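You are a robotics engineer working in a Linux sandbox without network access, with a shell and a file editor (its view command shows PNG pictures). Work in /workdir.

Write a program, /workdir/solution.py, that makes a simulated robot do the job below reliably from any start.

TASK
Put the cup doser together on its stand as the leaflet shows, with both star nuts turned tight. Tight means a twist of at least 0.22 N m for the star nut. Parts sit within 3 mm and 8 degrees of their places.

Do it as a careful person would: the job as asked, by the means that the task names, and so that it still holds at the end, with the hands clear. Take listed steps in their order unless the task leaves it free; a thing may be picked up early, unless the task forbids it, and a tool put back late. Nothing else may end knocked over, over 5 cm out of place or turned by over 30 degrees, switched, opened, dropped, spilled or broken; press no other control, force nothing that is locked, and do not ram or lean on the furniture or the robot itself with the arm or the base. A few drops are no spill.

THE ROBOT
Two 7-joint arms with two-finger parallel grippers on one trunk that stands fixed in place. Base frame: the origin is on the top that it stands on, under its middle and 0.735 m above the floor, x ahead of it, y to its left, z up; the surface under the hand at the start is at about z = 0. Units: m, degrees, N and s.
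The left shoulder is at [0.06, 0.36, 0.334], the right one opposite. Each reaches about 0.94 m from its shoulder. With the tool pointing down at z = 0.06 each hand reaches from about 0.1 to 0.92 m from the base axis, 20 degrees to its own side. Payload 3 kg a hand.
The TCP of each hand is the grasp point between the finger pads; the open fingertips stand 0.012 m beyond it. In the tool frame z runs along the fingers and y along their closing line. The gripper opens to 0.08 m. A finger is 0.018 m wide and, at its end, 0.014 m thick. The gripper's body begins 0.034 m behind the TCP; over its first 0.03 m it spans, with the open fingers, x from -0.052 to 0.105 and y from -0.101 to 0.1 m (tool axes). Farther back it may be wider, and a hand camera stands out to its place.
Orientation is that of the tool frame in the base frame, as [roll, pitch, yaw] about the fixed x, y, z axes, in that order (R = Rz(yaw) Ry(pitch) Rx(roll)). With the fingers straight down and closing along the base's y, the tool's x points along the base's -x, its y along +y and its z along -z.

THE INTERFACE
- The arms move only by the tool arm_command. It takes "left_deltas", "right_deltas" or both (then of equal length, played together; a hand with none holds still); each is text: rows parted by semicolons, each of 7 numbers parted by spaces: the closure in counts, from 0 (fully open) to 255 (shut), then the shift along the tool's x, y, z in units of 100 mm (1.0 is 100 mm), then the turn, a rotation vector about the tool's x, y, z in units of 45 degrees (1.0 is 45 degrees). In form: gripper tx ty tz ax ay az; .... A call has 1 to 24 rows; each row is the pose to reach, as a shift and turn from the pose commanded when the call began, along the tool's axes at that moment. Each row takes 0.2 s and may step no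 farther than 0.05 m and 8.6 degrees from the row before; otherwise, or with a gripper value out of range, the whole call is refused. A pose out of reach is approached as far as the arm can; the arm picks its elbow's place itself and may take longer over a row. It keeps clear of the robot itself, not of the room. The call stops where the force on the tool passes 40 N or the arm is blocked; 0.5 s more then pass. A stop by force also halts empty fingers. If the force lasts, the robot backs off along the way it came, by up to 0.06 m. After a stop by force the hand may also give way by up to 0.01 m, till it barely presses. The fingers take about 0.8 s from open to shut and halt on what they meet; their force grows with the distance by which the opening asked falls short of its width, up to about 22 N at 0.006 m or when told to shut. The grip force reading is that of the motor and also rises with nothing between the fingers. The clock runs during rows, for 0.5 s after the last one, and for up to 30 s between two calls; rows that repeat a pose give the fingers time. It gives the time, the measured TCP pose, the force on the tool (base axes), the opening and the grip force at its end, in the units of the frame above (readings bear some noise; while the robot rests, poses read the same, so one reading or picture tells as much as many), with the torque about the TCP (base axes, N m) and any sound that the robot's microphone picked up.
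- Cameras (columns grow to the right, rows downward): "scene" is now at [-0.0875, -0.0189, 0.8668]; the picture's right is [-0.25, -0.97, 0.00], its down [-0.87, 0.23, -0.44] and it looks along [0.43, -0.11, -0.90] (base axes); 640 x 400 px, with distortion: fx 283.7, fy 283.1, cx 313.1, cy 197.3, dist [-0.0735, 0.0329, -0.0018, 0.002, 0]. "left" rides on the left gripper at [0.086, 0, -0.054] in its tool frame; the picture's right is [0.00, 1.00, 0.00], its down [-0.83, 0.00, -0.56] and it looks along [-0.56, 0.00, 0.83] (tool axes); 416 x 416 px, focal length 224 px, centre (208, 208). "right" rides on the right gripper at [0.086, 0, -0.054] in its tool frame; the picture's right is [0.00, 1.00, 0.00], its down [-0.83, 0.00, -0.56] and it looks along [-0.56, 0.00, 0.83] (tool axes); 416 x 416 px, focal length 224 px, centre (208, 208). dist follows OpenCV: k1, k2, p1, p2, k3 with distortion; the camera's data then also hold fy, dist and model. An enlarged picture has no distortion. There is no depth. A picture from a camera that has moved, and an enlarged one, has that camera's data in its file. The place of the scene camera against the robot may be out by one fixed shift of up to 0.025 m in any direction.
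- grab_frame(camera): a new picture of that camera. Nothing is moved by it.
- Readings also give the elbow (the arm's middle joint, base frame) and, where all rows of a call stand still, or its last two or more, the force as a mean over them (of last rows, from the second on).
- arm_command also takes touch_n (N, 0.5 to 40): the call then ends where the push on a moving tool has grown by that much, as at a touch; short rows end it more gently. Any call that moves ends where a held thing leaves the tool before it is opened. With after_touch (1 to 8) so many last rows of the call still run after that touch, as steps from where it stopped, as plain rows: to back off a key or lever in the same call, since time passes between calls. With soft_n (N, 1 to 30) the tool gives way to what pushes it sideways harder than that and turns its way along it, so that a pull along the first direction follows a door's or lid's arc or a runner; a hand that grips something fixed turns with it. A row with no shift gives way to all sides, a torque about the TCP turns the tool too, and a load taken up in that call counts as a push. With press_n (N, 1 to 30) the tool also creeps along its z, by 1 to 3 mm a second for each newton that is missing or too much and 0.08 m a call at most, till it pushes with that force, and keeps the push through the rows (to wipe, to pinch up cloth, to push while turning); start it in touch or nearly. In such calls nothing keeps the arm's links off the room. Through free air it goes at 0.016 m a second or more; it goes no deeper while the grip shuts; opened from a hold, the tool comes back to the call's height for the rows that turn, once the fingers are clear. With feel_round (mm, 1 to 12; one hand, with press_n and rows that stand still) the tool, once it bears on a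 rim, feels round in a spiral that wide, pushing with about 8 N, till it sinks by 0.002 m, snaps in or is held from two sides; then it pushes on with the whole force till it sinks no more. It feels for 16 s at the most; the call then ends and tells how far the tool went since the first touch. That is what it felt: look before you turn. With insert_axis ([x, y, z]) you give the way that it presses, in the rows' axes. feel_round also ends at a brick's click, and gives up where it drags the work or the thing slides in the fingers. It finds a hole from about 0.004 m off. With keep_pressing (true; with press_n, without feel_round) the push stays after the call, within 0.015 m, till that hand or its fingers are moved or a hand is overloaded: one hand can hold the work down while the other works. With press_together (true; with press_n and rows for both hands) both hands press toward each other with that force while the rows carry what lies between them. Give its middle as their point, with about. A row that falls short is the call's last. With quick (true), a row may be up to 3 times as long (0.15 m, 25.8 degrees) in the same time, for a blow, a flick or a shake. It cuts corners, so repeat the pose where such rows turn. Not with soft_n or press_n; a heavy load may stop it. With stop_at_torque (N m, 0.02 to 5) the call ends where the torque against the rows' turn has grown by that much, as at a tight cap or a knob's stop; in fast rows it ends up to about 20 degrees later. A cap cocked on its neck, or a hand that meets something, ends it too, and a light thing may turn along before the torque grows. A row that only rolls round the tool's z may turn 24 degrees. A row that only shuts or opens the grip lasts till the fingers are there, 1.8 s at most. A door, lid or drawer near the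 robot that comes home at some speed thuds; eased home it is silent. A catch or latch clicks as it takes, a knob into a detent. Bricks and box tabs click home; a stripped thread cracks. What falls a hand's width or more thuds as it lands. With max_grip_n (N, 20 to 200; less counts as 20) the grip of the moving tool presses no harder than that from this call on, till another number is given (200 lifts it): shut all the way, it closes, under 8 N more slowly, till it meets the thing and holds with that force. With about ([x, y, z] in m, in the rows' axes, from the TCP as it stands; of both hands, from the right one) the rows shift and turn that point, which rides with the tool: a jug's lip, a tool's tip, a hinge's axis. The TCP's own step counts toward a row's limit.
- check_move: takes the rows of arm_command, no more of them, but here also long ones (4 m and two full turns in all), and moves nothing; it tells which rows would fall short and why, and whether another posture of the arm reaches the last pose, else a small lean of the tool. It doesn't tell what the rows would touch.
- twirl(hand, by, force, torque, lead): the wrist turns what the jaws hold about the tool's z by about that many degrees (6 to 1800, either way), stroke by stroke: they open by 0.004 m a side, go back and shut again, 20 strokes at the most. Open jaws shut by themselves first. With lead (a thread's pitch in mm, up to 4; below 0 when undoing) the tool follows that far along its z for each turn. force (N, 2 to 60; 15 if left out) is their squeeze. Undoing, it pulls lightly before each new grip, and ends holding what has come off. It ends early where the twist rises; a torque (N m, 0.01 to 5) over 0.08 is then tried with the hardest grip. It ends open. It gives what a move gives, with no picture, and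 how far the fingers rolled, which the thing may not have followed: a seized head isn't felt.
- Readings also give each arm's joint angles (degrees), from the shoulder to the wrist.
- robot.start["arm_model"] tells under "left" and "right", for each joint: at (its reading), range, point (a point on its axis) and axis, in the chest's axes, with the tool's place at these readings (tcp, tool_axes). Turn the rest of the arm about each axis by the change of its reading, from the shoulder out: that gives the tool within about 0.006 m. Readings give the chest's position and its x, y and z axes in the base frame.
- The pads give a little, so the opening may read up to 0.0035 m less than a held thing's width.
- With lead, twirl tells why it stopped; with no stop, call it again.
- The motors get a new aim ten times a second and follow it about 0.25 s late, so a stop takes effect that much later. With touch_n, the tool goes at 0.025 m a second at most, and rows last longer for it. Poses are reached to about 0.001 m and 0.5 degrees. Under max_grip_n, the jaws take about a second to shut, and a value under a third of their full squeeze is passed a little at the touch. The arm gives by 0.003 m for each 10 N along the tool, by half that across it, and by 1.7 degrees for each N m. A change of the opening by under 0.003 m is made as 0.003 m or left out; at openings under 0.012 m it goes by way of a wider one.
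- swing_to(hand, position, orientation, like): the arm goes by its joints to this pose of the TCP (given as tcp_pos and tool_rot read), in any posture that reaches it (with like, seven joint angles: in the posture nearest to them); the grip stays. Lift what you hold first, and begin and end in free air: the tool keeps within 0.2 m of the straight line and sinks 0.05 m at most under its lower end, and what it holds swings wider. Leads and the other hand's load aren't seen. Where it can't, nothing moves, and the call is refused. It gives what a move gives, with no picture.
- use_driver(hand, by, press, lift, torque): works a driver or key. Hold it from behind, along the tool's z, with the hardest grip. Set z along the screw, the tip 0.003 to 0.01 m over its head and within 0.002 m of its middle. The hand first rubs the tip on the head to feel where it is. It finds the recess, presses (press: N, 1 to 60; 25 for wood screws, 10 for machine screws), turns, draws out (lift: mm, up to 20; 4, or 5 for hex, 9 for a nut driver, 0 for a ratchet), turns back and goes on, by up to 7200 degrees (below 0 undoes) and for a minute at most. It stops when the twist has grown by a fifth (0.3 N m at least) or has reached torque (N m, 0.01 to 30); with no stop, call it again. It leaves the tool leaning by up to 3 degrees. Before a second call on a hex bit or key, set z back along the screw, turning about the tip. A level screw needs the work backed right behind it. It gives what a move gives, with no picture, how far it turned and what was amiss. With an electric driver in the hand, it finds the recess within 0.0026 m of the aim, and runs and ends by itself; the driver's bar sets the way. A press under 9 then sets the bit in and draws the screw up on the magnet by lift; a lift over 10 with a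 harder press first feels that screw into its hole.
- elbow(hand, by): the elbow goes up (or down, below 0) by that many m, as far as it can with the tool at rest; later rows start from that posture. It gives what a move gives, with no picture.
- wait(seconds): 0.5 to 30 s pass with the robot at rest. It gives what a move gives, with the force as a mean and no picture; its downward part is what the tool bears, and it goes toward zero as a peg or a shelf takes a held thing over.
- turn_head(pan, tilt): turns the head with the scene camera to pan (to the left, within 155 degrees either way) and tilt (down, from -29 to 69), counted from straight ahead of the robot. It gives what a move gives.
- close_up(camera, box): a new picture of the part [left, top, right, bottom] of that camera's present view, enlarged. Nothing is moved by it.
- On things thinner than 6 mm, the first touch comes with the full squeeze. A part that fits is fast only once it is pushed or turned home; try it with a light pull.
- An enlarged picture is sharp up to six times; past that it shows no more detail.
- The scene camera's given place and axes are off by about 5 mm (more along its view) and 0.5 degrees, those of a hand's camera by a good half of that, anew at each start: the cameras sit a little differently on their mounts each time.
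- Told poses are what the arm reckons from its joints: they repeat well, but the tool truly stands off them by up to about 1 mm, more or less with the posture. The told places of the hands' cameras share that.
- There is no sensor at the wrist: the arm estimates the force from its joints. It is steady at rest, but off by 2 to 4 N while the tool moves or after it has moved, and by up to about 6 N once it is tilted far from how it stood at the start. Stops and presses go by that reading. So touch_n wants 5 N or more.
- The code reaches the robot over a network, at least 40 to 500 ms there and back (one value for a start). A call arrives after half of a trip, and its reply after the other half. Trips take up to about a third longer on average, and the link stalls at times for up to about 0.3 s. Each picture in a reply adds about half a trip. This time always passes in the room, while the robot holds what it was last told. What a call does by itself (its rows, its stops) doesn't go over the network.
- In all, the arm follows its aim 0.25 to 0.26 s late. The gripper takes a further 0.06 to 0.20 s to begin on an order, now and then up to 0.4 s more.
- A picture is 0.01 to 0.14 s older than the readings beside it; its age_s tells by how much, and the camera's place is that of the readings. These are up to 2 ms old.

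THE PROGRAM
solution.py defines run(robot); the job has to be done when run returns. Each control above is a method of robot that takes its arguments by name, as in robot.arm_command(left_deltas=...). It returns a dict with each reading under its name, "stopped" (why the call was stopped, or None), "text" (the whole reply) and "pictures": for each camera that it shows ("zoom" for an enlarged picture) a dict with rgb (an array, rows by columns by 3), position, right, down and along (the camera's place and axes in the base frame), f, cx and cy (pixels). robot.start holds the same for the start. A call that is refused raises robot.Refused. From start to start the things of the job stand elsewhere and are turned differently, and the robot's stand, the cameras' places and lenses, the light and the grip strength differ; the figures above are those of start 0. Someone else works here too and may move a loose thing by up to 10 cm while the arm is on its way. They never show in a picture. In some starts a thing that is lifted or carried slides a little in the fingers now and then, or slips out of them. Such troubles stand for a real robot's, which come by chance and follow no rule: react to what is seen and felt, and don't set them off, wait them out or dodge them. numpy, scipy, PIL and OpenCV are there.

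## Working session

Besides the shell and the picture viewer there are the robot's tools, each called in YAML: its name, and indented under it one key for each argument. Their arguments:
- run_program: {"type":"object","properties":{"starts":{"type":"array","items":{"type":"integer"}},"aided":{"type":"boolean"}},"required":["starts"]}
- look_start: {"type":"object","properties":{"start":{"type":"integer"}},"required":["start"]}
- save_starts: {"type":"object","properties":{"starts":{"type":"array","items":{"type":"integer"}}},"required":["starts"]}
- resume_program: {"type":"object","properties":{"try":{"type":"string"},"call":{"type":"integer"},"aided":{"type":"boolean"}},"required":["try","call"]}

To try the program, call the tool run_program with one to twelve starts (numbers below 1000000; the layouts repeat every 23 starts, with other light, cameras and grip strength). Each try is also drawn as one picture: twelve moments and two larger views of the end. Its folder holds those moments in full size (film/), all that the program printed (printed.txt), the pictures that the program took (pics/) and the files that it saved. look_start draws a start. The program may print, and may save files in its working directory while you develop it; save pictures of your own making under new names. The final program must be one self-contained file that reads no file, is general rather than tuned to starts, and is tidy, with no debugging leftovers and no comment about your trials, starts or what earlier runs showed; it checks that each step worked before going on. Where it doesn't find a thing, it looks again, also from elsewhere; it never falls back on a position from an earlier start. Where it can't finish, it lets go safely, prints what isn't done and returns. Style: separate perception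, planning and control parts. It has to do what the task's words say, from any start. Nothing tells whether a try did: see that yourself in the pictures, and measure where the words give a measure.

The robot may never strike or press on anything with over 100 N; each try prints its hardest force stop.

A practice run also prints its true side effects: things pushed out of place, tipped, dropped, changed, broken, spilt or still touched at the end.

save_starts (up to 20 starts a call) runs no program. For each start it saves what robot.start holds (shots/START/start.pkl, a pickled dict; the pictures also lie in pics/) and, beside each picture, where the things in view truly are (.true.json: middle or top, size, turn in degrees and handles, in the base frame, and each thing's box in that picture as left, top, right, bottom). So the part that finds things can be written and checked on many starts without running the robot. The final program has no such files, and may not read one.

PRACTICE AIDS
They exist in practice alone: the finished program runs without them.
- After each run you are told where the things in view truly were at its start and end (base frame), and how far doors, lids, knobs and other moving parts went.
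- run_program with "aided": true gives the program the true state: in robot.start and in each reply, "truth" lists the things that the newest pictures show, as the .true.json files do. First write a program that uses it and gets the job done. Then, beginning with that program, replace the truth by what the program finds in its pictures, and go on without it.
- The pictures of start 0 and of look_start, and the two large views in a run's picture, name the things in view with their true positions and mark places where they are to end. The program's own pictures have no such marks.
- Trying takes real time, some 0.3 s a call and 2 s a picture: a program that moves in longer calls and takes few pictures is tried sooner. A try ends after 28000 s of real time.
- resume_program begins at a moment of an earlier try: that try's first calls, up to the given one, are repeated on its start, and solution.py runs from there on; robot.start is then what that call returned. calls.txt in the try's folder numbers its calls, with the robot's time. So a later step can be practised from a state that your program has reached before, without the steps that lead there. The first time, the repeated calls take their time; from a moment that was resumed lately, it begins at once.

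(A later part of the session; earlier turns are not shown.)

```bash
cd /workdir && sed -n 1,330p src/p5_task.py
```

```text
# --------------------------------------------------------------------------------------
# The job
# --------------------------------------------------------------------------------------

class Workplace:
    """What is known of the table: the stand with what is fitted on it, the loose parts and the leaflets."""

    def __init__(self):
        self.stand = None
        self.leaflets, self.loose = [], []
        self.fitted = {}        # seat: its part's pose in the stand's frame
        self.ground = []        # places that are known to be on the table
        self.phantoms = []      # parts that the head saw and a closer look did not bear out
        self.fallen = set()     # the kinds of which a part may have fallen over
        self.stale = True       # whether a part has got to an unknown place

    def base(self, seat, fitted=None):
        """The body that a seat belongs to."""
        return next((part_at(seat.on, self.stand.pose @ pose) for other, pose in (fitted or self.fitted).items()
                     if other.kind is seat.on), self.stand)

    def place(self, seat, fitted=None):
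        return self.base(seat, fitted).pose @ seat.pose

    def fitted_before(self, seat):
        """What will have been fitted when a seat's turn comes."""
        fitted = dict(self.fitted)
        for other in SEATS[:SEATS.index(seat)]:
            fitted.setdefault(other, inverse(self.stand.pose) @ self.place(other, fitted))
        return fitted

    def fixtures(self, fitted=None):
        if self.stand is None:
            return [Body(TRUNK, np.eye(4))]
        return [Body(TRUNK, np.eye(4)), self.stand, *self.leaflets,
                *(part_at(seat.kind, self.stand.pose @ pose) for seat, pose in (fitted or self.fitted).items())]

    def bodies(self, without=None, fitted=None):
        return [body for body in self.fixtures(fitted) + self.loose
                if without is None or body.shape is not without.shape or apart(body.pose, without.pose)[0] > 5 * MM]

    def space(self, without=None, fitted=None):
        props = [Body(LEAFLET_PROP, leaflet.pose @ inverse(LEAFLET_SLOPE)) for leaflet in self.leaflets]
        return Space(self.bodies(without, fitted) + props)

    def needed(self, kind):
        return sum(seat.kind is kind and seat not in self.fitted for seat in SEATS)

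    def missing(self):
        return [kind for kind in KINDS if sum(part.kind is kind for part in self.loose) < self.needed(kind)]

    def discover(self, pictures, hiding=(), ignored=()):
        """Adds the missing parts that show in the pictures."""
        for tumbled in (False, True):
            kinds = [kind for kind in self.missing() if not tumbled or kind in self.fallen]
            for match in find_parts(pictures, self.bodies() + list(hiding), kinds, tumbled):
                part = at_rest(match.body)
                if part.kind in self.missing() and not any(part.kind is other.kind and overlap(part, other)
                                                           for other in ignored):
                    self.loose.append(part)

    def take_sighting(self, seat, seen):
        """Brings the stand in line with where the body that a seat belongs to was seen."""
        turned = turn(z=heading(inverse(self.base(seat).pose) @ seen.pose))
        self.stand = self.stand.moved(shift(*(seen.pose - self.base(seat).pose)[:2, 3]) @ self.stand.pose
                                      @ (np.eye(4) if seat.on else turned))
        for other, pose in self.fitted.items():
            if seat.on and seat.on in (other.kind, other.on):
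                self.fitted[other] = turned @ pose


def on_table(body):
    return body.moved(make_pose(body.pose[:3, 3] * (1, 1, 0), spin([0, 0, heading(body.pose)])))


@dataclass
class Pick:
    part: Body
    grip: Grip
    way: Approach
    onward: float = 0.0     # the cost of fitting the part with this grip

    @property
    def cost(self):
        return self.way.cost + self.onward

    @property
    def awkward(self):
        return self.way.cost > 18

    @property
    def held(self):
        return inverse(self.grip.poses[-1]) @ self.part.pose


@dataclass
class Placing:
    """A load that is lined up over its seat."""
    arm: Arm
    seat: Seat
    above: np.ndarray   # the tool's pose above the stand
    seated: float       # the tool's height with the part home
    short: float        # by how much the hand has to stay above that
    firm: bool = False  # whether the part was felt to be home: pressed down to its level, or screwed tight


class Planner:
    """Chooses arms, grips and places."""

    def __init__(self, workplace, arms):
        self.workplace, self.arms = workplace, arms
        self.dead_ends = []     # arms, and poses that they failed to get to

    def effort(self, arm, pose):
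        """What it costs to get an arm to a pose."""
        if any(other is arm and close(pose, failed, 0.012, 12) for other, failed in self.dead_ends):
            return np.inf
        distance, angle = apart(arm.pose, pose)
        return 4 if arm.parked else min(2.0, 40 * distance + angle / 10) + 2 * distance

    def view(self, point, distance):
        """A pose from which a hand's camera sees the table around a point."""
        space = self.workplace.space()
        options = viewpoints(space, point, distance, self.workplace.bodies())
        return cheapest(approach(arm.side, space, [tool], cost + self.effort(arm, tool))
                        for arm in self.arms.values() for cost, tool in options)

    def calibration(self, arm):
        """Poses that roll a hand half round above the stand, with a swerve toward the post."""
        stand, space = self.workplace.stand.pose, self.workplace.space()
        rolls = np.arange(0, 181, 30)
        places = apply(stand, at_height(np.outer(np.sin(np.radians(rolls)), (0.07, 0)), 0.19))
        options = []
        for first, offset in itertools.product(range(0, 360, 30), ((0, 0, 0), (0.03, 0.06, 0), (0.03, -0.06, 0))):
            poses = [shift(*place + offset) @ pointing_down(first + roll) for place, roll in zip(places, rolls)]
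            options.append(approach(arm.side, space, poses, 30 * np.linalg.norm(offset) + self.effort(arm, poses[0])))
        return cheapest(options)

    def picks(self, part, arm, space, options):
        ways = [(grip, approach(arm.side, space, grip.poses, grip.cost + self.effort(arm, grip.poses[0])))
                for grip in options]
        return sorted((Pick(part, grip, way) for grip, way in ways if way), key=lambda pick: pick.cost)

    def fitting(self, arm, seat, held, space, fitted=None):
        place = self.workplace.place(seat, fitted)
        mouth = apply(place, at_height(0.014 * unit(np.arange(0, 360, 30)), seat.depth + 2 * MM))
        bodies = self.workplace.fixtures(fitted)[1:]
        return cheapest(approach(arm.side, space, poses, cost + 8 * hidden_share(mouth, poses[1], bodies)
                                 + self.effort(arm, poses[0])) for cost, poses in fittings(seat, place, space, held))

    def direct_pick(self, part, seat, fitted=None):
        """A pick from which the same arm can bring the part to its seat."""
        space = self.workplace.space(part, fitted)
        options, best = grips(part, space) if lean(part.pose) < 45 else [], None
        for arm in self.arms.values():
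            for pick in self.picks(part, arm, space, options)[:2]:
                fitting = self.fitting(arm, seat, pick.held, space, fitted)
                if fitting:
                    pick.onward = fitting.cost
                    best = cheapest([best, pick])
                    break
        return best

    def any_pick(self, part):
        """A pick that will at least do for standing the part elsewhere."""
        space, best = self.workplace.space(part), None
        for slant in SLANTS:
            if best and best.cost < slant_cost(slant) + 7:
                break
            options = grips(part, space, slant)
            best = cheapest([best, *(pick for arm in self.arms.values() for pick in self.picks(part, arm, space, options))])
        return best

    def set_down(self, arm, seat):
        """A way to put the arm's load on a free spot, if possible one from which it can be brought to its seat later."""
        workplace, kind = self.workplace, arm.load.kind
        fitted = workplace.fitted_before(seat)
        space = workplace.space(fitted=fitted)
        border = cv2.convexHull(np.float32(workplace.ground))
        spots = [spot for spot in itertools.product(np.arange(0.15, 0.65, 0.03), np.arange(-0.7, 0.7, 0.03))
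                 if cv2.pointPolygonTest(border, spot, False) > 0]
        room = space.tree.query(at_height(spots, 0.015))[0] - kind.shape.high[1]
        costs = (np.hypot(*(spots - workplace.stand.pose[:2, 3]).T) + 0.5 * np.hypot(*(spots - arm.pose[:2, 3]).T)
                 - 4 * np.minimum(room, 0.06))
        hand, held = hand_at(arm.width + 0.014), standing(arm.load) @ inverse(arm.load.pose)
        fallbacks = []
        for index in [index for index in np.argsort(costs) if room[index] > 0.025][:150]:
            options = []
            for yaw in range(0, 360, 30):
                tool = shift(*spots[index]) @ turn(z=yaw) @ held
                poses = [shift(z=0.09) @ tool, shift(z=0.006) @ tool, tool]
                gap = way_gap(space, poses, [hand, arm.load])
                if gap > 0.008:
                    options.append(approach(arm.side, space, poses, tightness(gap) + self.effort(arm, poses[0])))
            for way in sorted(filter(None, options), key=lambda way: way.cost)[:4 if kind is SCRAPER else 1]:
                part = at_rest(arm.load.moved(way.poses[-1] @ arm.load.pose))
                pick = self.direct_pick(part, seat, fitted)
                if lean(part.pose) > 45 or (pick and not pick.awkward):
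                    return way
                fallbacks.append((pick.cost if pick else np.inf, way))
            if len(fallbacks) > 40:
                break
        return min(fallbacks, key=lambda pair: pair[0])[1] if fallbacks else None


class Job:
    ATTEMPTS = 8
    THREAD_PITCH = 1.25
    TORQUE = 0.4
    TOLERANCE = 2.8 * MM
    SPRING = 22 * MM    # how far the arm may give under a firm push
    # Where the hands look for missing parts: first where the robot hides the table from its head, then all over.
    LOOKOUTS = [(0.25, -0.62), (0.25, 0.6), (0.1, 0.0), (0.05, -0.2), (0.05, 0.2), (0.45, -0.75), (0.45, 0.7),
                *itertools.product((0.3, 0.6), (0.35, 0.0, -0.35))]

    def __init__(self, robot):
        self.link = Link(robot)
        self.arms = {side: Arm(self.link, side) for side in ('left', 'right')}
        self.head = Head(self.link)
        self.workplace = Workplace()
        self.planner = Planner(self.workplace, self.arms)
        self.placing = None
        self.doubts = []

    # Getting about

    def travel(self, arm, way):
        """Brings an arm to the beginning of an approach. One that it cannot make is not chosen again."""
        self.park(*(other for other in self.arms.values() if other is not arm))
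        self.planner.dead_ends.append((arm, way.poses[0]))
        if not self.swing(arm, way.posture):
            self.park(arm)
            if not self.swing(arm, way.posture):
                raise OutOfReach(f'there is no clear way for the {arm.side} arm')
        if not arm.can_follow(way.poses):
            arm.straighten(way.posture)
            if not arm.can_follow(way.poses):
                raise OutOfReach(f'the {arm.side} hand cannot go in that way')
        self.planner.dead_ends.pop()

    def swing(self, arm, posture):
        """Swings an arm to a posture. Tells whether there was a clear way."""
        stops = route(arm.chain, self.workplace.space(), arm.joints, posture, arm.riders)
        return stops is not None and arm.swing(stops)

    def park(self, *arms):
        for arm in arms:
            if not arm.parked:
                if not self.swing(arm, PARKED):
                    arm.retreat()
                arm.straighten(PARKED)

    def withdraw(self):
        """Lifts the hands out from between the things on the table."""
        for arm in self.arms.values():
            tool, space = arm.pose, self.workplace.space()
            rise = next((rise for rise in np.arange(0, 0.14, 0.01) if tool[2, 3] + rise > 0.11
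                         and space.tool_gap(shift(z=rise) @ tool, arm.riders, 0.03) > 0.015), 0.02)
            if rise > 0:
                arm.move(shift(z=rise) @ tool, touch_n=20)

    # Looking

    def survey(self):
        """Finds the stand and the leaflets, and measures the head's camera and one hand's against the stand."""
        workplace, head = self.workplace, self.head
        self.park(*self.arms.values())
        head.turn_to_next_view()
        overview = head.overview()
        found = find_stand(overview)
        if found is None:
            raise Setback('the stand was not found')
        seen = fit(head.close_up(overview.project(found.body.middle)), found.body,
                   Play((0.02, 0.02, 0.02), (0.3, 0.3, 5)), reach=6 * MM).body
        workplace.stand = rough = on_table(seen)
        leaflets = workplace.leaflets = find_leaflets(overview.seen_from(rough.pose @ inverse(seen.pose) @ overview.pose))
        self.calibrate(self.arms['right' if rough.pose[1, 3] > -0.1 else 'left'])
        head.error = workplace.stand.pose @ inverse(seen.pose)
        workplace.leaflets = [body.moved(workplace.stand.pose @ inverse(rough.pose) @ body.pose) for body in leaflets]
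        workplace.ground = list(workplace.stand.surface[:, :2])

    def calibrate(self, arm):
        """Measures how a hand's camera sits by rolling the hand over the stand."""
        workplace, way = self.workplace, self.planner.calibration(arm)
        if way is None:
            raise Setback(f'the {arm.side} arm cannot reach the stand')
        self.travel(arm, way)
        views, stand = [], workplace.stand
        for index, pose in enumerate(way.poses[::3]):
            arm.go(*way.poses[max(0, 3 * index - 2):3 * index], pose)
            picture, others = arm.look(), workplace.bodies(workplace.stand) + [arm.fingers]
            rough = locate(picture, stand, Play((0.02, 0.02, 0.005), (0.5, 0.5, 5)), others, 0.05,
                           [stand.pose @ turn(z=yaw) for yaw in range(-2, 3)])
            views.append(fit(picture, rough.body, Play((0.005, 0.005, 0.005), (1, 1, 1)), others))
            if views[-1].support < 0.4:
                raise Setback('the stand was not where it had been seen')
            stand = on_table(views[-1].body)
        arm.mount, workplace.stand = calibrate(views, stand)

    def ready(self, side):
        arm = self.arms[side]
        if arm.mount is None:
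            self.calibrate(arm)
        return arm

    def take_stock(self):
        """Finds the loose parts, with the head and, while any is missing, with the hands' cameras."""
        workplace = self.workplace
        self.park(*self.arms.values())
        workplace.loose = []
        workplace.discover(self.head.tiles(), ignored=workplace.phantoms)
        for place in self.LOOKOUTS:
            view = workplace.missing() and self.planner.view(np.array([*place, 0]), 0.32)
            if view:
                arm = self.ready(view.side)
                self.travel(arm, view)
                workplace.discover([arm.look()], [arm.fingers])
        workplace.ground += [part.middle[:2] for part in workplace.loose]
        workplace.fallen.update(workplace.missing())
        workplace.stale = False

    def review(self, arm, part):
        """Looks at a loose part and its neighbours from above, and checks that it is still there."""
        workplace, picture = self.workplace, arm.look()
        gone = []
        for body in sorted(workplace.loose, key=lambda body: body is not part):
            others = workplace.bodies(body) + [arm.fingers]
            if body is part or (apart(body.pose, part.pose)[0] < 0.2 and picture.edges(body, others)[2] > 0.8):
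```

```bash
cd /workdir && sed -n 330,700p src/p5_task.py
```

```text
            if body is part or (apart(body.pose, part.pose)[0] < 0.2 and picture.edges(body, others)[2] > 0.8):
                match = locate(picture, body, UNDER_HAND, others)
                if match.likely:
                    body.pose = at_rest(match.body).pose
                else:
                    gone.append(body)
        if gone:
            workplace.loose = [body for body in workplace.loose if body not in gone]
            count = len(workplace.loose) + len(gone)
            workplace.discover([picture], [arm.fingers])
            workplace.stale |= len(workplace.loose) < count
        if part in gone:
            workplace.phantoms = workplace.phantoms[-1:] + [part]
            raise Setback(f'the {part.kind.name} is no longer where it was')

    def measure_load(self, arm, picture):
        """Finds how the part sits between the fingers now."""
        tool, part = arm.pose, arm.carried
        others = [arm.fingers] + self.workplace.fixtures()[1:]
        axes, pads = tool[:3, :3], apply(tool, (0, 0, 0.007))
        firm = fit(picture, part, Play((1 * MM, 1 * MM, 0.25 * MM), (0.15, 0.25, 1.5), axes, pads), others)
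        loose = Play((0.008, 1 * MM, 0.008), (1, 10, 8), axes, pads)
        slid = locate(picture, part, loose, others, 0.008)
        if max(firm.support, slid.support) < 0.55:
            slid = locate(picture, part, loose, others, 0.008,
                          [tool @ shift(z=0.007) @ turn(y=angle) @ shift(z=z * MM - 0.007) @ arm.load.pose
                           for angle in range(-48, 49, 6) for z in range(-12, 13, 4)])
        match = slid if slid.support > firm.support + 0.06 else firm
        arm.load = part.moved(inverse(tool) @ match.body.pose)
        return match.support > 0.35

    def sight_seat(self, arm, picture, seat, play):
        """Where a seat is, as this hand's camera sees it."""
        workplace = self.workplace
        base = workplace.base(seat)
        others = workplace.bodies(base) + [arm.fingers] + ([arm.carried] if arm.load else [])
        match = fit(picture, base, Play((play, play, 0.4 * MM), (0.05, 0.05, 1.5 if seat.on else 0.2)), others)
        if match.support < 0.3:
            return workplace.place(seat)
        workplace.take_sighting(seat, match.body)
        return match.body.pose @ seat.pose

    # Taking and putting down

    def take(self, part, plan):
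        """Takes a loose part with the pick that `plan` gives for it. Gives the arm that holds it."""
        looking = None
        for _ in range(5):
            pick = plan(part)
            if pick is None:
                raise Setback(f'the {part.kind.name} cannot be gripped where it lies')
            arm = self.ready(pick.way.side)
            arm.open(pick.grip.opening)
            if arm is looking and close(arm.pose, pick.grip.poses[0], 0.02, 12):
                if self.grip(arm, pick):
                    return arm
            else:
                self.travel(arm, pick.way)
            self.review(arm, part)
            looking = arm
        raise Setback(f'the {part.kind.name} could not be taken')

    def grip(self, arm, pick):
        """Goes down on a part, grips it and lifts it. Where that fails, the hand comes back up empty."""
        part, (above, near, around) = pick.part, pick.grip.poses
        if arm.move(above, near, touch_n=10):
            match = locate(arm.look(part.surface), part, UNDER_HAND, self.workplace.bodies(part) + [arm.fingers], 0.005)
            seen = at_rest(match.body)
            if match.likely and close(seen.pose, part.pose, 4 * MM, 8):
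                near, around = (seen.pose @ inverse(part.pose) @ pose for pose in (near, around))
                if arm.move(near, around, step=0.005, touch_n=8):
                    held = inverse(arm.pose) @ seen.pose
                    arm.shut()
                    if abs(arm.width - pick.grip.width) < 5 * MM:
                        self.workplace.loose.remove(part)
                        arm.load = part.moved(shift(y=-held[1, 3]) @ held)
                        arm.go(shift(z=3 * MM) @ around, shift(z=3 * MM) @ near, above)
                        return True
                    arm.open(pick.grip.opening)
                else:
                    self.planner.dead_ends.append((arm, above))
        else:
            self.planner.dead_ends.append((arm, above))
        arm.go(near, above)
        return False

    def put_down(self, arm, seat):
        way = self.planner.set_down(arm, seat)
        if way is None:
            raise Setback(f'there is no free spot for the {arm.load.kind.name}')
        self.travel(arm, way)
        if arm.move(way.poses[1], touch_n=10):
            arm.move(shift(z=-3 * MM) @ way.poses[2], step=0.0015, touch_n=5)
        part = at_rest(arm.carried)
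        arm.open(arm.width + 0.014)
        self.workplace.loose.append(part)
        arm.go(way.poses[0])

    def relocate(self, part, seat):
        """Stands a part that cannot be brought to its seat as it lies on a free spot."""
        arm = self.take(part, self.planner.any_pick)
        self.measure_load(arm, arm.look(arm.carried.surface))
        self.put_down(arm, seat)

    def clear_ahead(self):
        """Moves those parts away now that the growing doser would shut in."""
        workplace = self.workplace
        if workplace.stale:
            self.take_stock()
        for part in list(workplace.loose):
            seat = last_seat(part.kind)
            if part in workplace.loose and np.linalg.norm(part.middle - workplace.stand.middle) < 0.3:
                if not grips(part, workplace.space(part, workplace.fitted_before(seat))) and self.planner.any_pick(part):
                    self.relocate(part, seat)

    def fetch(self, seat):
        """Gets a part for a seat into a hand that can bring it there."""
        workplace, planner = self.workplace, self.planner
        if workplace.stale or not any(part.kind is seat.kind for part in workplace.loose):
            self.take_stock()
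        for moved in range(4):
            parts = [part for part in workplace.loose if part.kind is seat.kind]
            if not parts:
                raise Failure(f'no {seat.kind.name} was found')
            pick, makeshift = cheapest(planner.direct_pick(part, seat) for part in parts), None
            if pick is None or (pick.awkward and not moved):
                makeshift = cheapest(planner.any_pick(part) for part in parts)
            if pick and not (makeshift and makeshift.cost + 12 < pick.way.cost):
                return self.take(pick.part, lambda part: planner.direct_pick(part, seat))
            if makeshift is None:
                raise Setback(f'the {seat.kind.name} cannot be gripped where it lies')
            self.relocate(makeshift.part, seat)
        raise Setback(f'the {seat.kind.name} could not be stood where it can be fitted from')

    # Fitting

    def aim(self, arm, seat, play):
        """Looks at the load and its seat in one picture; gives the tool's pose that would seat it."""
        mouth = apply(self.workplace.place(seat), at_height(0.04 * unit(np.arange(0, 360, 45)), seat.depth))
        picture = arm.look(np.vstack([arm.carried.surface, mouth]) if seat.on else None)
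        if not self.measure_load(arm, picture):
            return None
        place = self.sight_seat(arm, picture, seat, play)
        twist = heading(inverse(place) @ arm.carried.pose)
        if seat.kind.symmetry and seat.kind is not NUT:
            twist = np.round(twist * seat.kind.symmetry / 360) * 360 / seat.kind.symmetry
        return place @ turn(z=twist) @ inverse(arm.load.pose)

    def line_up(self, arm, seat):
        """Brings the load just over its seat."""
        for _ in range(3):
            held = arm.load.pose
            way = held_squarely(arm.load) and self.planner.fitting(arm, seat, held, self.workplace.space())
            if not way:
                break
            self.travel(arm, way)
            seated = self.aim(arm, seat, 1.5 * MM)
            if seated is None:
                break
            if close(held, arm.load.pose, 2.5 * MM, 2.5):
                above = at_level(seated, arm.height)
                arm.go(above, shift(z=seat.depth + 3 * MM) @ seated, touch_n=10)
                seated = self.aim(arm, seat, 0.6 * MM)
                if seated is not None and close(held, arm.load.pose, 3.5 * MM, 3.5):
                    arm.settle(shift(z=seat.depth + 2 * MM) @ seated)
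                    short = (way.poses[2] @ held)[2, 3] - self.workplace.place(seat)[2, 3]
                    return Placing(arm, seat, above, seated[2, 3], short)
                arm.go(above)
        name = arm.load.kind.name
        self.put_down(arm, seat)
        raise Setback(f'the {name} has to be gripped anew')

    def slide_home(self, placing):
        """Lowers the load into its seat, feeling for the way where it catches. Tells whether it went in."""
        arm, seat = placing.arm, placing.seat
        mouth, lowest = placing.seated + seat.depth, placing.seated + placing.short
        entered = mouth - (2.5 if seat.on else 5.5) * MM
        arm.push_down(mouth - 8 * MM, 1.2 * MM, 7)
        if arm.height > entered:
            arm.feel_way_in()
            if arm.height > entered:
                return False
        if seat.on:
            self.centre_disc(arm, seat)
        goal, force = (lowest - self.SPRING, 22) if seat.kind.push_fit else (lowest, 14)
        arm.push_down(goal, 3 * MM, force)
        if arm.height > lowest + 5 * MM:
            axis = self.workplace.base(seat).pose if seat.on else self.workplace.place(seat)
            arm.push_down(max(goal, arm.height - 0.02), 1 * MM, force + 6, sway_about=axis)
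            arm.push_down(goal, 3 * MM, force + 6)
        return arm.height < (mouth - 8 * MM if seat.kind.push_fit else lowest + 8 * MM)

    def centre_disc(self, arm, seat):
        """Turns a disc, by the part in its hole, to the middle of its play on the shaft."""
        stand = self.workplace.stand.pose
        x, y, _ = apply(inverse(stand), arm.carried.pose[:3, 3])
        error = (np.degrees(np.arctan2(y, x)) + 30) % 60 - 30
        if abs(error) > 0.7:
            arm.move(stand @ turn(z=-error) @ inverse(stand) @ arm.commanded, step=0.001, touch_n=6)

    def press_home(self, placing, height):
        """Presses a part that stands up to `height` too high down by its rim, with the fingertips."""
        arm, seat = placing.arm, placing.seat
        place = self.workplace.place(seat)
        on_rim = place[2, 3] + seat.kind.shape.height + FINGERTIP
        arm.go(at_level(arm.commanded, on_rim + height + 6 * MM))
        arm.go(shift(*place[:2, 3] - arm.commanded[:2, 3]) @ arm.commanded)
        arm.open(seat.kind.width - (16 if seat.on else 9) * MM)
        arm.push_down(placing.seated + placing.short if placing.short > 1 * MM else on_rim - self.SPRING, 2 * MM, 28)
        placing.firm = arm.height < on_rim + 2 * MM
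        arm.rise_to(on_rim + height + 6 * MM)
        arm.open(seat.kind.width + 2 * RELEASE)

    def screw_on(self, placing):
        """Sets a nut on its stud and starts it on the thread. Tells whether it has caught."""
        arm = placing.arm
        arm.push_down(placing.seated + placing.seat.depth - 8 * MM, 1 * MM, 6)
        return arm.start_thread(FIRST_TURN)

    def tighten(self, placing):
        """Runs the nut between the fingers down its stud, until the twist reaches the torque."""
        arm = placing.arm
        stops = (arm.twirl(900, self.THREAD_PITCH, self.TORQUE) for _ in range(4))
        placing.firm = 'rose to the torque' in next(filter(None, stops), '')
        arm.open(NUT.width + 0.014)

    def retighten(self, placing, height):
        """Goes down on a nut that is already on its stud, and tightens it."""
        arm, place = placing.arm, self.workplace.place(placing.seat)
        arm.open(NUT.width + 0.014)
        arm.go(shift(*place[:2, 3] - arm.commanded[:2, 3]) @ arm.commanded)
        arm.go(at_level(arm.commanded, placing.seated + max(height, 0)), step=0.005, touch_n=10)
        self.tighten(placing)

    def height_over_seat(self, arm, seat):
        """Looks how far above its place a part stands; None if it is not to be seen there."""
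        workplace, picture = self.workplace, arm.look()
        place = self.sight_seat(arm, picture, seat, 1 * MM)
        expected = part_at(seat.kind, place)
        others = workplace.bodies(expected) + [arm.fingers]
        starts = [shift(z=z) @ place @ turn(z=twist) for z in np.arange(0, seat.depth + 0.004, 0.004)
                  for twist in (range(0, 60, 15) if seat.kind is NUT else [0])]
        play = Play((0.4 * MM, 0.4 * MM, 0.01), (0.5, 0.5, 10))
        match = max((fit(picture, expected.moved(start), play, others) for start in starts), key=lambda match: match.support)
        if match.support < 0.35:
            return None
        twist = heading(inverse(place) @ match.body.pose) if seat.kind.symmetry else 0
        workplace.fitted[seat] = inverse(workplace.stand.pose) @ workplace.place(seat) @ turn(z=twist)
        return match.body.pose[2, 3] - place[2, 3]

    def hover(self, placing):
        """Brings the hand that placed a part back above it."""
        arm = placing.arm
        if np.hypot(*(arm.pose - placing.above)[:2, 3]) < 0.03:
            return arm.rise_to(placing.above[2, 3])
        way = approach(arm.side, self.workplace.space(), [placing.above])
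        if way is None:
            raise Setback(f'the {arm.side} hand cannot get back to the {placing.seat.kind.name}')
        return self.travel(arm, way)

    def inspect(self, placing):
        """How far above its place a placed part stands. One that is not seen there is looked for on the table."""
        seat, workplace = placing.seat, self.workplace
        self.hover(placing)
        height = self.height_over_seat(placing.arm, seat)
        if height is None:
            pose = workplace.fitted.pop(seat)
            self.take_stock()
            if seat.kind not in workplace.missing():
                raise Setback(f'the {seat.kind.name} has come off')
            workplace.fitted[seat] = pose
            self.hover(placing)
            height = self.height_over_seat(placing.arm, seat)
        return height

    def confirm(self, placing):
        """Looks whether a part has gone all the way down, and presses or screws it home if it has not."""
        kind = placing.seat.kind
        for repairs in range(4):
            height, fast = self.inspect(placing), placing.firm or kind is not NUT
            if height is None and fast:
                self.doubts.append(f'the {kind.name} was not seen in its place')
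                return
            height = height or 0
            allowed = max(self.TOLERANCE * (2 if placing.firm and repairs else 1), placing.short - kind.overlap)
            if fast and height < allowed:
                return
            if repairs < 3:
                (self.retighten if kind is NUT else self.press_home)(placing, height)
        raise Failure(f'the {kind.name} does not go home')

    def place_part(self, seat):
        """Fetches a part, sets it in its seat and lets go of it."""
        arm = next((arm for arm in self.arms.values() if arm.load), None)
        if arm and arm.load.kind is not seat.kind:
            self.put_down(arm, last_seat(arm.load.kind))
        if not (arm and arm.load):
            arm = self.fetch(seat)
        placing = self.placing = self.line_up(arm, seat)
        if not (self.screw_on if seat.kind is NUT else self.slide_home)(placing):
            arm.rise_to(placing.above[2, 3])
            raise Setback(f'the {seat.kind.name} did not go in')
        self.workplace.fitted[seat] = inverse(self.workplace.stand.pose) @ self.workplace.place(seat)
        if seat.kind is NUT:
            self.tighten(placing)
        else:
            height = arm.height - placing.seated
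            arm.open(seat.kind.width + 2 * RELEASE)
            if seat.kind.push_fit:
                self.press_home(placing, height + 6 * MM)

    def fit_part(self, seat):
        if seat not in self.workplace.fitted:
            self.place_part(seat)
        self.confirm(self.placing)
        self.planner.dead_ends.clear()

    # The whole

    def persist(self, step, *arguments):
        """Runs a step, and again after a setback, until it works or the attempts are used up."""
        spent, last = 0, None
        while True:
            try:
                if spent:
                    self.withdraw()
                return step(*arguments)
            except Setback as setback:
                if isinstance(setback, Slip):
                    self.workplace.stale = True
                    self.workplace.fallen.add(setback.kind)
                if str(setback) == last and not isinstance(setback, OutOfReach):
                    self.planner.dead_ends.clear()
                spent, last = spent + setback.weight, str(setback)
                if spent >= self.ATTEMPTS:
                    raise
                print(f'Trying again: {setback}.')

    def leave(self):
        for arm in self.arms.values():
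            if arm.load:
                self.put_down(arm, last_seat(arm.load.kind))
        self.park(*self.arms.values())

    def run(self):
        try:
            self.persist(self.survey)
            self.persist(self.clear_ahead)
            for seat in SEATS:
                self.persist(self.fit_part, seat)
            print(f'All is fitted, but {" and ".join(self.doubts)}.' if self.doubts else 'The cup doser is assembled.')
        except Setback as setback:
            left = ', '.join(seat.kind.name for seat in SEATS if seat not in self.workplace.fitted)
            print(f'Not finished: {setback}. Still to be fitted: {left}.')
        try:
            self.withdraw()
            self.persist(self.leave)
        except Setback as setback:
            print(f'The arms could not be parked: {setback}.')


def run(robot):
    Job(robot).run()
```

```bash
cd /workdir && cat src/dev_tail.py; cat rep.py; cat t_log.py; cat ed.py
```

```text
# ---- development only ----
import pickle, time, traceback, sys, builtins
np.set_printoptions(precision=4, suppress=True, linewidth=200)
LOG = dict(pics=[], fits=[], calls=[], stocks=[])
T0 = time.time(); LIMIT = 3300; _OUT = []; _NOTES = []
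def _p(*a): _OUT.append(' '.join(map(str, (f'[{len(LOG["calls"])}]', *a))))
def print(*a, **k):
    _p('>>', *a)
    if not str(a[0]).startswith('CONFIRM'): _NOTES.append(_OUT[-1])
class TimeUp(Exception): pass
_call = Link.call
def call(self, control, **a):
    if self.readings['t'] > LIMIT + self.robot.start.get('t', 0): raise TimeUp()
    try: r = _call(self, control, **a)
    except Setback as e: _p('REFUSED', e, {k: np.round(v, 3) if isinstance(v, list) else v for k, v in a.items() if 'deltas' not in k}); raise
    keep = {k: v for k, v in r.items() if k != 'pictures'}
    LOG['calls'].append((control, a, keep))
    opts = {k: v for k, v in a.items() if not k.endswith('deltas')}
    extra = {k: v for k, v in keep.items() if not k.startswith(('left_', 'right_', 'chest', 'head', 'text', 'stopped', 'left joints', 'right joints', 'truth', 'stops so far'))}
    extra.pop('stops so far', None)
    if control == 'twirl' or 'press_n' in a or (r.get('stopped') and not ('touch_n' in a and 'as much as was asked' in r['stopped'] and sys._getframe(2).f_code.co_name == 'push_down')) or 'stop_at_torque' in a:
        side = a.get('hand') or ('left' if 'left_deltas' in a else 'right')
        _p('  call', control, side, {k: v for k, v in opts.items() if k not in ('position', 'orientation', 'like', 'insert_axis', 'hand')}, 'stopped:', str(r.get('stopped')).split('; the commanded')[0], r.get(side + '_tcp_pos'), 'F', r.get(side + '_ft_force'), 'T', r.get(side + '_wrist_torque'), 'w', r.get(side + '_width'), extra)
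    elif set(extra) - {'t', 'every row is in reach'} and control != 'close_up': _p('  extra', extra)
    return r
Link.call = call
def _keep(self, cam, p):
    p.index = len(LOG['pics'])
    LOG['pics'].append(dict(cam=cam, call=len(LOG['calls']), jpg=cv2.imencode('.png', p.rgb)[1], pose=p.pose, focal=p.focal, centre=p.centre))
    return p
_look, _tiles, _ov = Arm.look, Head.tiles, Head.overview
Arm.look = lambda self, *a: _keep(self, self.side, _look(self, *a))
Head.tiles = lambda self: [_keep(self, 'scene', p) for p in _tiles(self)]
Head.overview = lambda self: _keep(self, 'scene', _ov(self))
def _name(b):
    return b.kind.name if b.kind else 'stand' if b.shape is STAND else 'leaflet' if b.shape is LEAFLET else 'trunk' if b.shape is TRUNK else ('fingers', 2 * (b.shape.blocks[0].outline.centre[1] - b.shape.blocks[0].outline.halves[1]))
def _wrap(name):
    f = globals()[name]
    def g(picture, body, play, others=(), *a, **k):
        m = f(picture, body, play, others, *a, **k)
        caller = sys._getframe(1).f_code.co_name
        if caller not in ('search', 'find_stand', '<genexpr>', '<listcomp>') and hasattr(picture, 'index'):
            d = (m.body.pose[:3, 3] - body.pose[:3, 3]) * 1000; rv = rotation_vector(m.body.pose @ inverse(body.pose))
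            LOG['fits'].append(dict(pic=picture.index, caller=caller, how=name, name=_name(body), start=body.pose.copy(), pose=m.body.pose.copy(), support=m.support, play=vars(play), others=[(_name(o), o.pose.copy()) for o in others]))
            _p(f'  {name} p{picture.index} {caller} {_name(body)} sup {m.support:.2f} shown {m.shown:.2f}' + (f' col {m.colour:.2f}' if body.kind else ''), 'd', d.round(2), 'r', rv.round(2))
        return m
    globals()[name] = g
_wrap('fit'); _wrap('locate')
def _trace(cls, name, show):
    f = getattr(cls, name)
    def g(self, *a, **k):
        _p(name, show(self, *a), f't={self.link.readings["t"]} real={time.time() - T0:.0f} cpu={time.process_time():.0f}')
        return f(self, *a, **k)
    setattr(cls, name, g)
def _desc(b): return f'{b.kind.name} {b.middle[:2].round(3).tolist()}' + (f' lean {lean(b.pose):.0f}' if lean(b.pose) > 1 else '')
_trace(Job, 'fit_part', lambda s, seat: f'==== {SEATS.index(seat)} {seat.kind.name}')
_trace(Job, 'grip', lambda s, arm, pick: f'{arm.side} {_desc(pick.part)} cost {pick.cost:.1f} tilt {180 - lean(pick.grip.poses[-1]):.0f} q {arm.joints}')
_trace(Job, 'relocate', lambda s, part, seat: _desc(part))
_trace(Job, 'put_down', lambda s, arm, seat: '')
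_trace(Job, 'retighten', lambda s, p, h: h)
_trace(Job, 'press_home', lambda s, p, h: round(h * 1000, 1))
_trace(Job, 'take_stock', lambda s: '')
_trace(Arm, 'retreat', lambda s: 'RETREAT')
_trace(Job, 'line_up', lambda s, arm, seat: f'{arm.side} w {arm.width} held {arm.load.pose[:3, 3] * 1000}')
_hos = Job.height_over_seat
def height_over_seat(self, arm, seat):
    h = _hos(self, arm, seat); _p('HEIGHT', seat.kind.name, h and round(h * 1000, 1), 'tcp', arm.height); return h
Job.height_over_seat = height_over_seat
_pd = Arm.push_down
def push_down(self, level, step, force, sway_about=None):
    _pd(self, level, step, force, sway_about); _p('  pushed', force, 'sway' if sway_about is not None else '', 'to', round(level * 1000, 1), 'at', round(self.height * 1000, 1), 'F', self.reading('ft_force'))
Arm.push_down = push_down
_st = Arm.start_thread
def start_thread(self, d):
    r = _st(self, d); _p('  caught', r, [(c[2][self.side + '_tcp_pos'][2], c[2][self.side + '_ft_force'][2]) for c in LOG['calls'][-4:]]); return r
Arm.start_thread = start_thread
_trace(Job, 'slide_home', lambda s, p: f'seated {p.seated * 1000:.1f} short {p.short * 1000:.1f}')
_trace(Job, 'screw_on', lambda s, p: f'seated {p.seated * 1000:.1f} q {p.arm.joints} held {p.arm.load.pose[:3, 3] * 1000}')
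_disc = Workplace.discover
def discover(self, pictures, *a, **k):
    n = len(self.loose); before = [(_name(b), b.pose.copy()) for b in self.bodies()]; missing = [k_.name for k_ in self.missing()]; _disc(self, pictures, *a, **k)
    LOG['stocks'].append(dict(pics=[p.index for p in pictures], before=before, missing=missing, found=[(b.kind.name, b.pose.copy()) for b in self.loose[n:]]))
    _p('  discover', [p.index for p in pictures], [_desc(b) for b in self.loose[n:]], 'missing', [k.name for k in self.missing()])
Workplace.discover = discover
_sw = Arm.swing
def swing(self, stops):
    r = None
    try: r = _sw(self, stops); return r
    finally: _p('  swung', r, self.side, len(stops), self.joints, 'dq', (self.joints - stops[-1]).round(), 'elbow off %.3f' % np.linalg.norm(self.chain.forward(self.joints)[1][0] - self.chain.forward(stops[-1])[1][0]), 'err %.4f %.2f' % apart(self.pose, self.chain.forward(stops[-1])[0]))
Arm.swing = swing
_route = route
def route(chain, space, start, end, riders):
    t = time.process_time(); r = _route(chain, space, start, end, riders)
    if r is None: _p('  ROUTE exhausted', round(time.process_time() - t, 1), start.round(), end.round(), [round(float(clearance(chain, space, q, riders)), 4) for q in (start, end)])
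    return r
_cal = calibrate
def calibrate(views, stand):
    m, s = _cal(views, stand); _p('calibrated', m[:3, 3] * 1000, rotation_vector(m), s.pose[:3, 3], heading(s.pose)); return m, s
_KN = {k.name: k for k in KINDS}
STATES = {}
_fp = Job.fit_part
def fit_part(self, seat):
    w = self.workplace
    STATES[len(LOG['calls'])] = dict(t=self.link.readings['t'], seat=SEATS.index(seat), stand=w.stand.pose.copy(), leaflets=[l.pose.copy() for l in w.leaflets], loose=[(b.kind.name, b.pose.copy()) for b in w.loose],
        fitted={SEATS.index(s): p.copy() for s, p in w.fitted.items()}, ground=list(w.ground), mounts={s: a.mount for s, a in self.arms.items()}, error=self.head.error, stale=w.stale,
        loads={s: (a.load.kind.name, a.load.pose.copy(), a.shut_width) for s, a in self.arms.items() if a.load}, joints={s: a.joints for s, a in self.arms.items()})
    if seat not in w.fitted or self.placing: _fp(self, seat)
Job.fit_part = fit_part
def _restore(self, S):
    w = self.workplace
    w.stand = Body(STAND, S['stand']); w.leaflets = [Body(LEAFLET, p) for p in S['leaflets']]; w.loose = [part_at(_KN[n], p) for n, p in S['loose']]
    w.fitted = {SEATS[i]: p for i, p in S['fitted'].items()}; w.ground = S['ground']; self.head.error = S['error']; w.stale = S['stale']
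    for s, a in self.arms.items(): a.mount = S['mounts'][s]
    for s, (n, p, width) in S['loads'].items(): a = self.arms[s]; a.load = part_at(_KN[n], p); a.shut_width = width; a.closure = 255
_run = run
def run(robot):
    if robot.start.get('t', 1) > 0:
        S = pickle.load(open('/workdir/resume.pkl', 'rb'))
        if 'left_tcp_pos' not in robot.start: robot.start = robot.wait(seconds=0.5)
        Job.survey = lambda self: _restore(self, S); Job.clear_ahead = lambda self: None
    try: _run(robot)
    except TimeUp: print('TIME UP')
    except Exception: print(traceback.format_exc()[-700:])
    finally:
        LOG['states'] = STATES
        pickle.dump(LOG, open('log.pkl', 'wb')); _p('END real', round(time.time() - T0), 'cpu', round(time.process_time()))
        open('dev.txt', 'w').write('\n'.join(_OUT) + '\n'); builtins.print('\n'.join(n[:700] for n in _NOTES[-4:]), len(_NOTES), _OUT[-1])
"""rep.py RUNPREFIX: compact report of runs"""
import sys,glob,re
for d in sorted(glob.glob(f'runs/{sys.argv[1]}*'),key=lambda d:int(d.split('start')[1])):
    try: L=open(d+'/dev.txt').read().split('\n')
    except Exception as e: print(d,'no dev'); continue
    seats=[l for l in L if '====' in l]; H=[l.split('HEIGHT ')[1].split(' tcp')[0].split()[-1] for l in L if 'HEIGHT' in l]
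    print('##',d,seats[-1].split('====')[1][:40] if seats else None,L[-2][-32:]); print('   H',' '.join(H))
    last=None;n=0;out=[]
    for l in L:
        if any(k in l for k in ('>>','relocate','REFUSED','retighten','ROUTE','RETREAT','out of reach','fall short','caught False','Traceback')):
            key=re.sub(r'[\d.\[\]-]+','',l)[:60]
            if key==last: n+=1; continue
            if n: out[-1]+=f' (+{n})'
            last=key;n=0; out.append('   '+re.sub(r' real=.*','',l).replace(' hand out of reach, approached as far as the arm can','')[:150])
    if n: out[-1]+=f' (+{n})'
    print('\n'.join(out[:int(sys.argv[2]) if len(sys.argv)>2 else 14]))
"""usage: t_log.py RUN out.png pic... : draws logged fits on logged pictures"""
import sys,pickle
exec(open('t_det.py').read().split("if __name__")[0])
KN={k.name:k for k in KINDS}
def body_of(name,pose):
    if isinstance(name,tuple): return Body(Shape(*hand_shape(round(name[1],3)).blocks[:7]),pose)
    if name in KN: return part_at(KN[name],pose)
    return Body({'stand':STAND,'leaflet':LEAFLET,'trunk':TRUNK}[name],pose)
def load(run): return pickle.load(open(f'runs/{run}/log.pkl','rb'))
def pic_of(L,i):
    p=L['pics'][i]; return Picture(cv2.imdecode(p['jpg'],1),p['pose'],p['focal'],p['centre'])
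if __name__=='__main__':
    L=load(sys.argv[1]); ims=[]
    for a in sys.argv[3:]:
        raw=a.endswith('r'); i=int(a.rstrip('r')); pic=pic_of(L,i); im=pic.rgb.copy()
        last={}
        for f in L['fits']:
            if f['pic']==i: last[(str(f['name']),tuple(f['start'][:3,3].round(2)))]=f
        if not raw:
          for f in last.values():
            P,_,_=pic.edges(body_of(f['name'],f['pose']),[body_of(*o) for o in f['others']])
            for u in pic.project(P): cv2.circle(im,tuple((u*8).astype(int)),6,(255,0,255),-1,cv2.LINE_AA,3)
        cv2.putText(im,a,(5,20),0,0.7,(255,255,0),2)
        ims.append(im)
    cols=min(len(ims),2 if len(ims)<=4 else 3); w=max(i.shape[1] for i in ims)
    grid(sys.argv[2],ims,cols,min(1,1700/(cols*w)))
def sub(path,old,new,count=1):
    s=open(path).read(); assert s.count(old)>=1,(path,old[:70]); open(path,'w').write(s.replace(old,new) if count==0 else s.replace(old,new,count))
def between(path,start,end,new):
    s=open(path).read(); a=s.index(start); b=s.index(end,a) if end else len(s); open(path,'w').write(s[:a]+new+s[b:])
p1,p2,p3,p4,p5=[f'/workdir/src/{n}.py' for n in ('p1_geometry','p2_perception','p3_planning','p4_control','p5_task')]
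dev='/workdir/src/dev_tail.py'
```

```bash
cd /workdir && ls runs/021_start3 runs/021_start3/film | head -40; python3 rep.py 021 30; cat t_det.py | head -40; cat t_off.py
```

```text
runs/021_start3:
calls.txt
dev.txt
film
film.png
log.pkl
pics
printed.txt
solution.py

runs/021_start3/film:
00_0s.png
01_38s.png
02_101s.png
03_175s.png
04_244s.png
05_340s.png
06_472s.png
07_681s.png
08_890s.png
09_1118s.png
10_1320s.png
11_1521s.png
## runs/021_start0  19 star nut t=1428.4 real=2395 cpu=136 [838] END real 2724 cpu 144
   H 0.8 -0.7 -0.1 -0.4 1.1 -2.2 -2.9 -2.0 -1.8 -1.0 0.5 0.2 0.1 -1.5 0.8 -1.9 -1.0 1.2 -0.3 1.0
   [63] relocate scraper [0.181, -0.121] t=137.8
   [91] relocate star nut [0.502, -0.285] t=188.0 (+1)
   [132] >> Trying again: the star nut cannot be gripped where it lies.
   [345] relocate dosing cup [0.12, 0.216] t=598.1
   [396] relocate dose spacer [0.274, -0.559] t=688.8
   [605] relocate cup liner [0.237, -0.351] t=1012.3 (+1)
   [781] relocate star nut [0.189, -0.422] t=1428.4
   [834] >> The cup doser is assembled.
## runs/021_start3  8 dosing cup t=1503.7 real=2311 cpu=551 [813] END real 2327 cpu 552
   H 2.4 -0.5 -0.2 -2.7 None None -2.1 -2.2 -1.8
   [74] relocate star nut [0.178, 0.263] t=149.3
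   [138] relocate thrust ring [0.021, 0.219] t=252.2
   [165] REFUSED swing_to was refused: it found no way there; nothing moved {'hand': 'right', 'position': array([ 0.151, -0.185,  0.107]), 'like': array(
   [166]   extra {'right hand would fall short': "row 2, 3 (row 2: the arm would meet the robot's body; short by 0.084 m and 0.0 degrees; another posture
   [166] REFUSED swing_to was refused: it found no way there; nothing moved {'hand': 'right', 'position': array([ 0.151, -0.185,  0.107]), 'like': array(
   [167]   extra {'right hand would fall short': "row 2, 3 (row 2: the arm would meet the robot's body; short by 0.084 m and 0.0 degrees; another posture
   [167] >> Trying again: the right hand cannot go in that way.
   [183] >> Trying again: the thrust ring has to be gripped anew.
   [301] >> Trying again: the dosing cup is no longer where it was.
   [492] >> Trying again: the dosing cup slipped out of the fingers.
   [517] relocate dosing cup [0.333, 0.411] t=895.0
   [596] relocate dosing cup [0.611, 0.826] lean 99 t=1041.0
   [602] >> Trying again: the dosing cup is no longer where it was.
   [602] relocate dosing cup [-0.125, 0.483] lean 99 t=1051.3
   [610] >> Trying again: the dosing cup is no longer where it was.
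   [633] relocate dosing cup [0.758, 0.824] lean 99 t=1131.3
   [638] >> Trying again: the dosing cup is no longer where it was.
   [704] relocate dosing cup [0.312, 0.666] lean 99 t=1306.0
   [715] >> Trying again: the dosing cup is no longer where it was.
   [750] relocate dosing cup [0.237, 0.498] t=1410.3
   [805] >> Trying again: the dosing cup cannot be gripped where it lies. (+6)
   [805] >> Not finished: the dosing cup cannot be gripped where it lies. Still to be fitted: dosing cup, dose spacer, liner disc, cup liner, cup liner, 
import sys,time,pickle,json,re
exec(open('src/p1_geometry.py').read()+open('src/p2_perception.py').read())
def draw(pic,bodies,others=(),sc=1.0,labels=None):
    im=cv2.resize(pic.rgb,None,fx=sc,fy=sc,interpolation=cv2.INTER_CUBIC) if sc!=1 else pic.rgb.copy()
    for i,b in enumerate(bodies):
        P,_,_=pic.edges(b,others)
        for u in pic.project(P): cv2.circle(im,tuple((((u+.5)*sc-.5)*8).astype(int)),4,(255,0,255),-1,cv2.LINE_AA,3)
        if labels: cv2.putText(im,labels[i],tuple((pic.project(b.middle)*sc+[-20,-22]).astype(int)),0,0.4,(255,255,0))
    return im
def grid(n,ims,cols,sc=1):
    h=max(i.shape[0] for i in ims);w=max(i.shape[1] for i in ims)
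    ims=[np.pad(i,((0,h-i.shape[0]),(0,w-i.shape[1]),(0,0))) for i in ims]
    while len(ims)%cols: ims.append(ims[0]*0)
    G=np.vstack([np.hstack(ims[i:i+cols]) for i in range(0,len(ims),cols)])
    cv2.imwrite(n,cv2.resize(G,None,fx=sc,fy=sc,interpolation=cv2.INTER_AREA)[...,::-1])
if __name__=='__main__':
    s=int(sys.argv[1])
    L=pickle.load(open(f'runs/007_start{s}/log.pkl','rb'))
    ims=[]
    for e in [L[i] for i in (2,3,4,7)]:
        pic=Picture.from_reply(e['pic']); allm=[]
        for k in KINDS:
            t=time.time(); M=search(pic,k,upright_poses(k),lambda p,r: p[0]<0.8+r)
            M.sort(key=lambda m:-m.support)
            print(k.name,round(time.time()-t,1),[(m.body.middle[:2].round(3).tolist(),round(float(m.support),2),round(float(pic.colour_share(m.body,k.colour)),2)) for m in M[:5]])
        print()
"""offline harness: job_from(state) builds a Job with a fake robot"""
import sys,time,pickle,glob
src=''.join(open(f).read() for f in sorted(glob.glob('/workdir/src/p[1-9]_*.py'))); exec(src)
np.set_printoptions(precision=3,suppress=True,linewidth=190)
KN={k.name:k for k in KINDS}
def set_joints(job,side,q):
    p=Chain(side).forward(np.array(q,float))[0]; r=job.link.readings
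    r[side+'_tcp_pos']=p[:3,3].tolist(); r[side+'_tool_rot']=Rotation.from_matrix(p[:3,:3]).as_euler('xyz',True).tolist(); r[side+'_joint angles']=list(q)
class Fake:
    start={f'{s}_{k}':v for s in('left','right') for k,v in dict(tcp_pos=[0,0,0],tool_rot=[0,0,0],width=0.08).items()}
def job_from(S):
    job=Job(Fake()); w=job.workplace
    for s in job.arms: set_joints(job,s,S.get('joints',{}).get(s,PARKED))
    w.stand=Body(STAND,S['stand']); w.leaflets=[Body(LEAFLET,p) for p in S['leaflets']]; w.loose=[part_at(KN[n],p) for n,p in S['loose']]
    w.fitted={SEATS[i]:p for i,p in S['fitted'].items()}; w.ground=S['ground']; w.stale=False
    return job
def states(run): return pickle.load(open(f'/workdir/runs/{run}/log.pkl','rb'))['states']
```

```bash
cd /workdir && python3 t_log.py 021_start3 v/a.png 0r && ls runs/007_start0 && ls shots 2>/dev/null | head -30
```

```text
calls.txt
film
film.png
log.pkl
pics
printed.txt
solution.py
0
1
10
11
2
3
4
5
6
7
8
9
```

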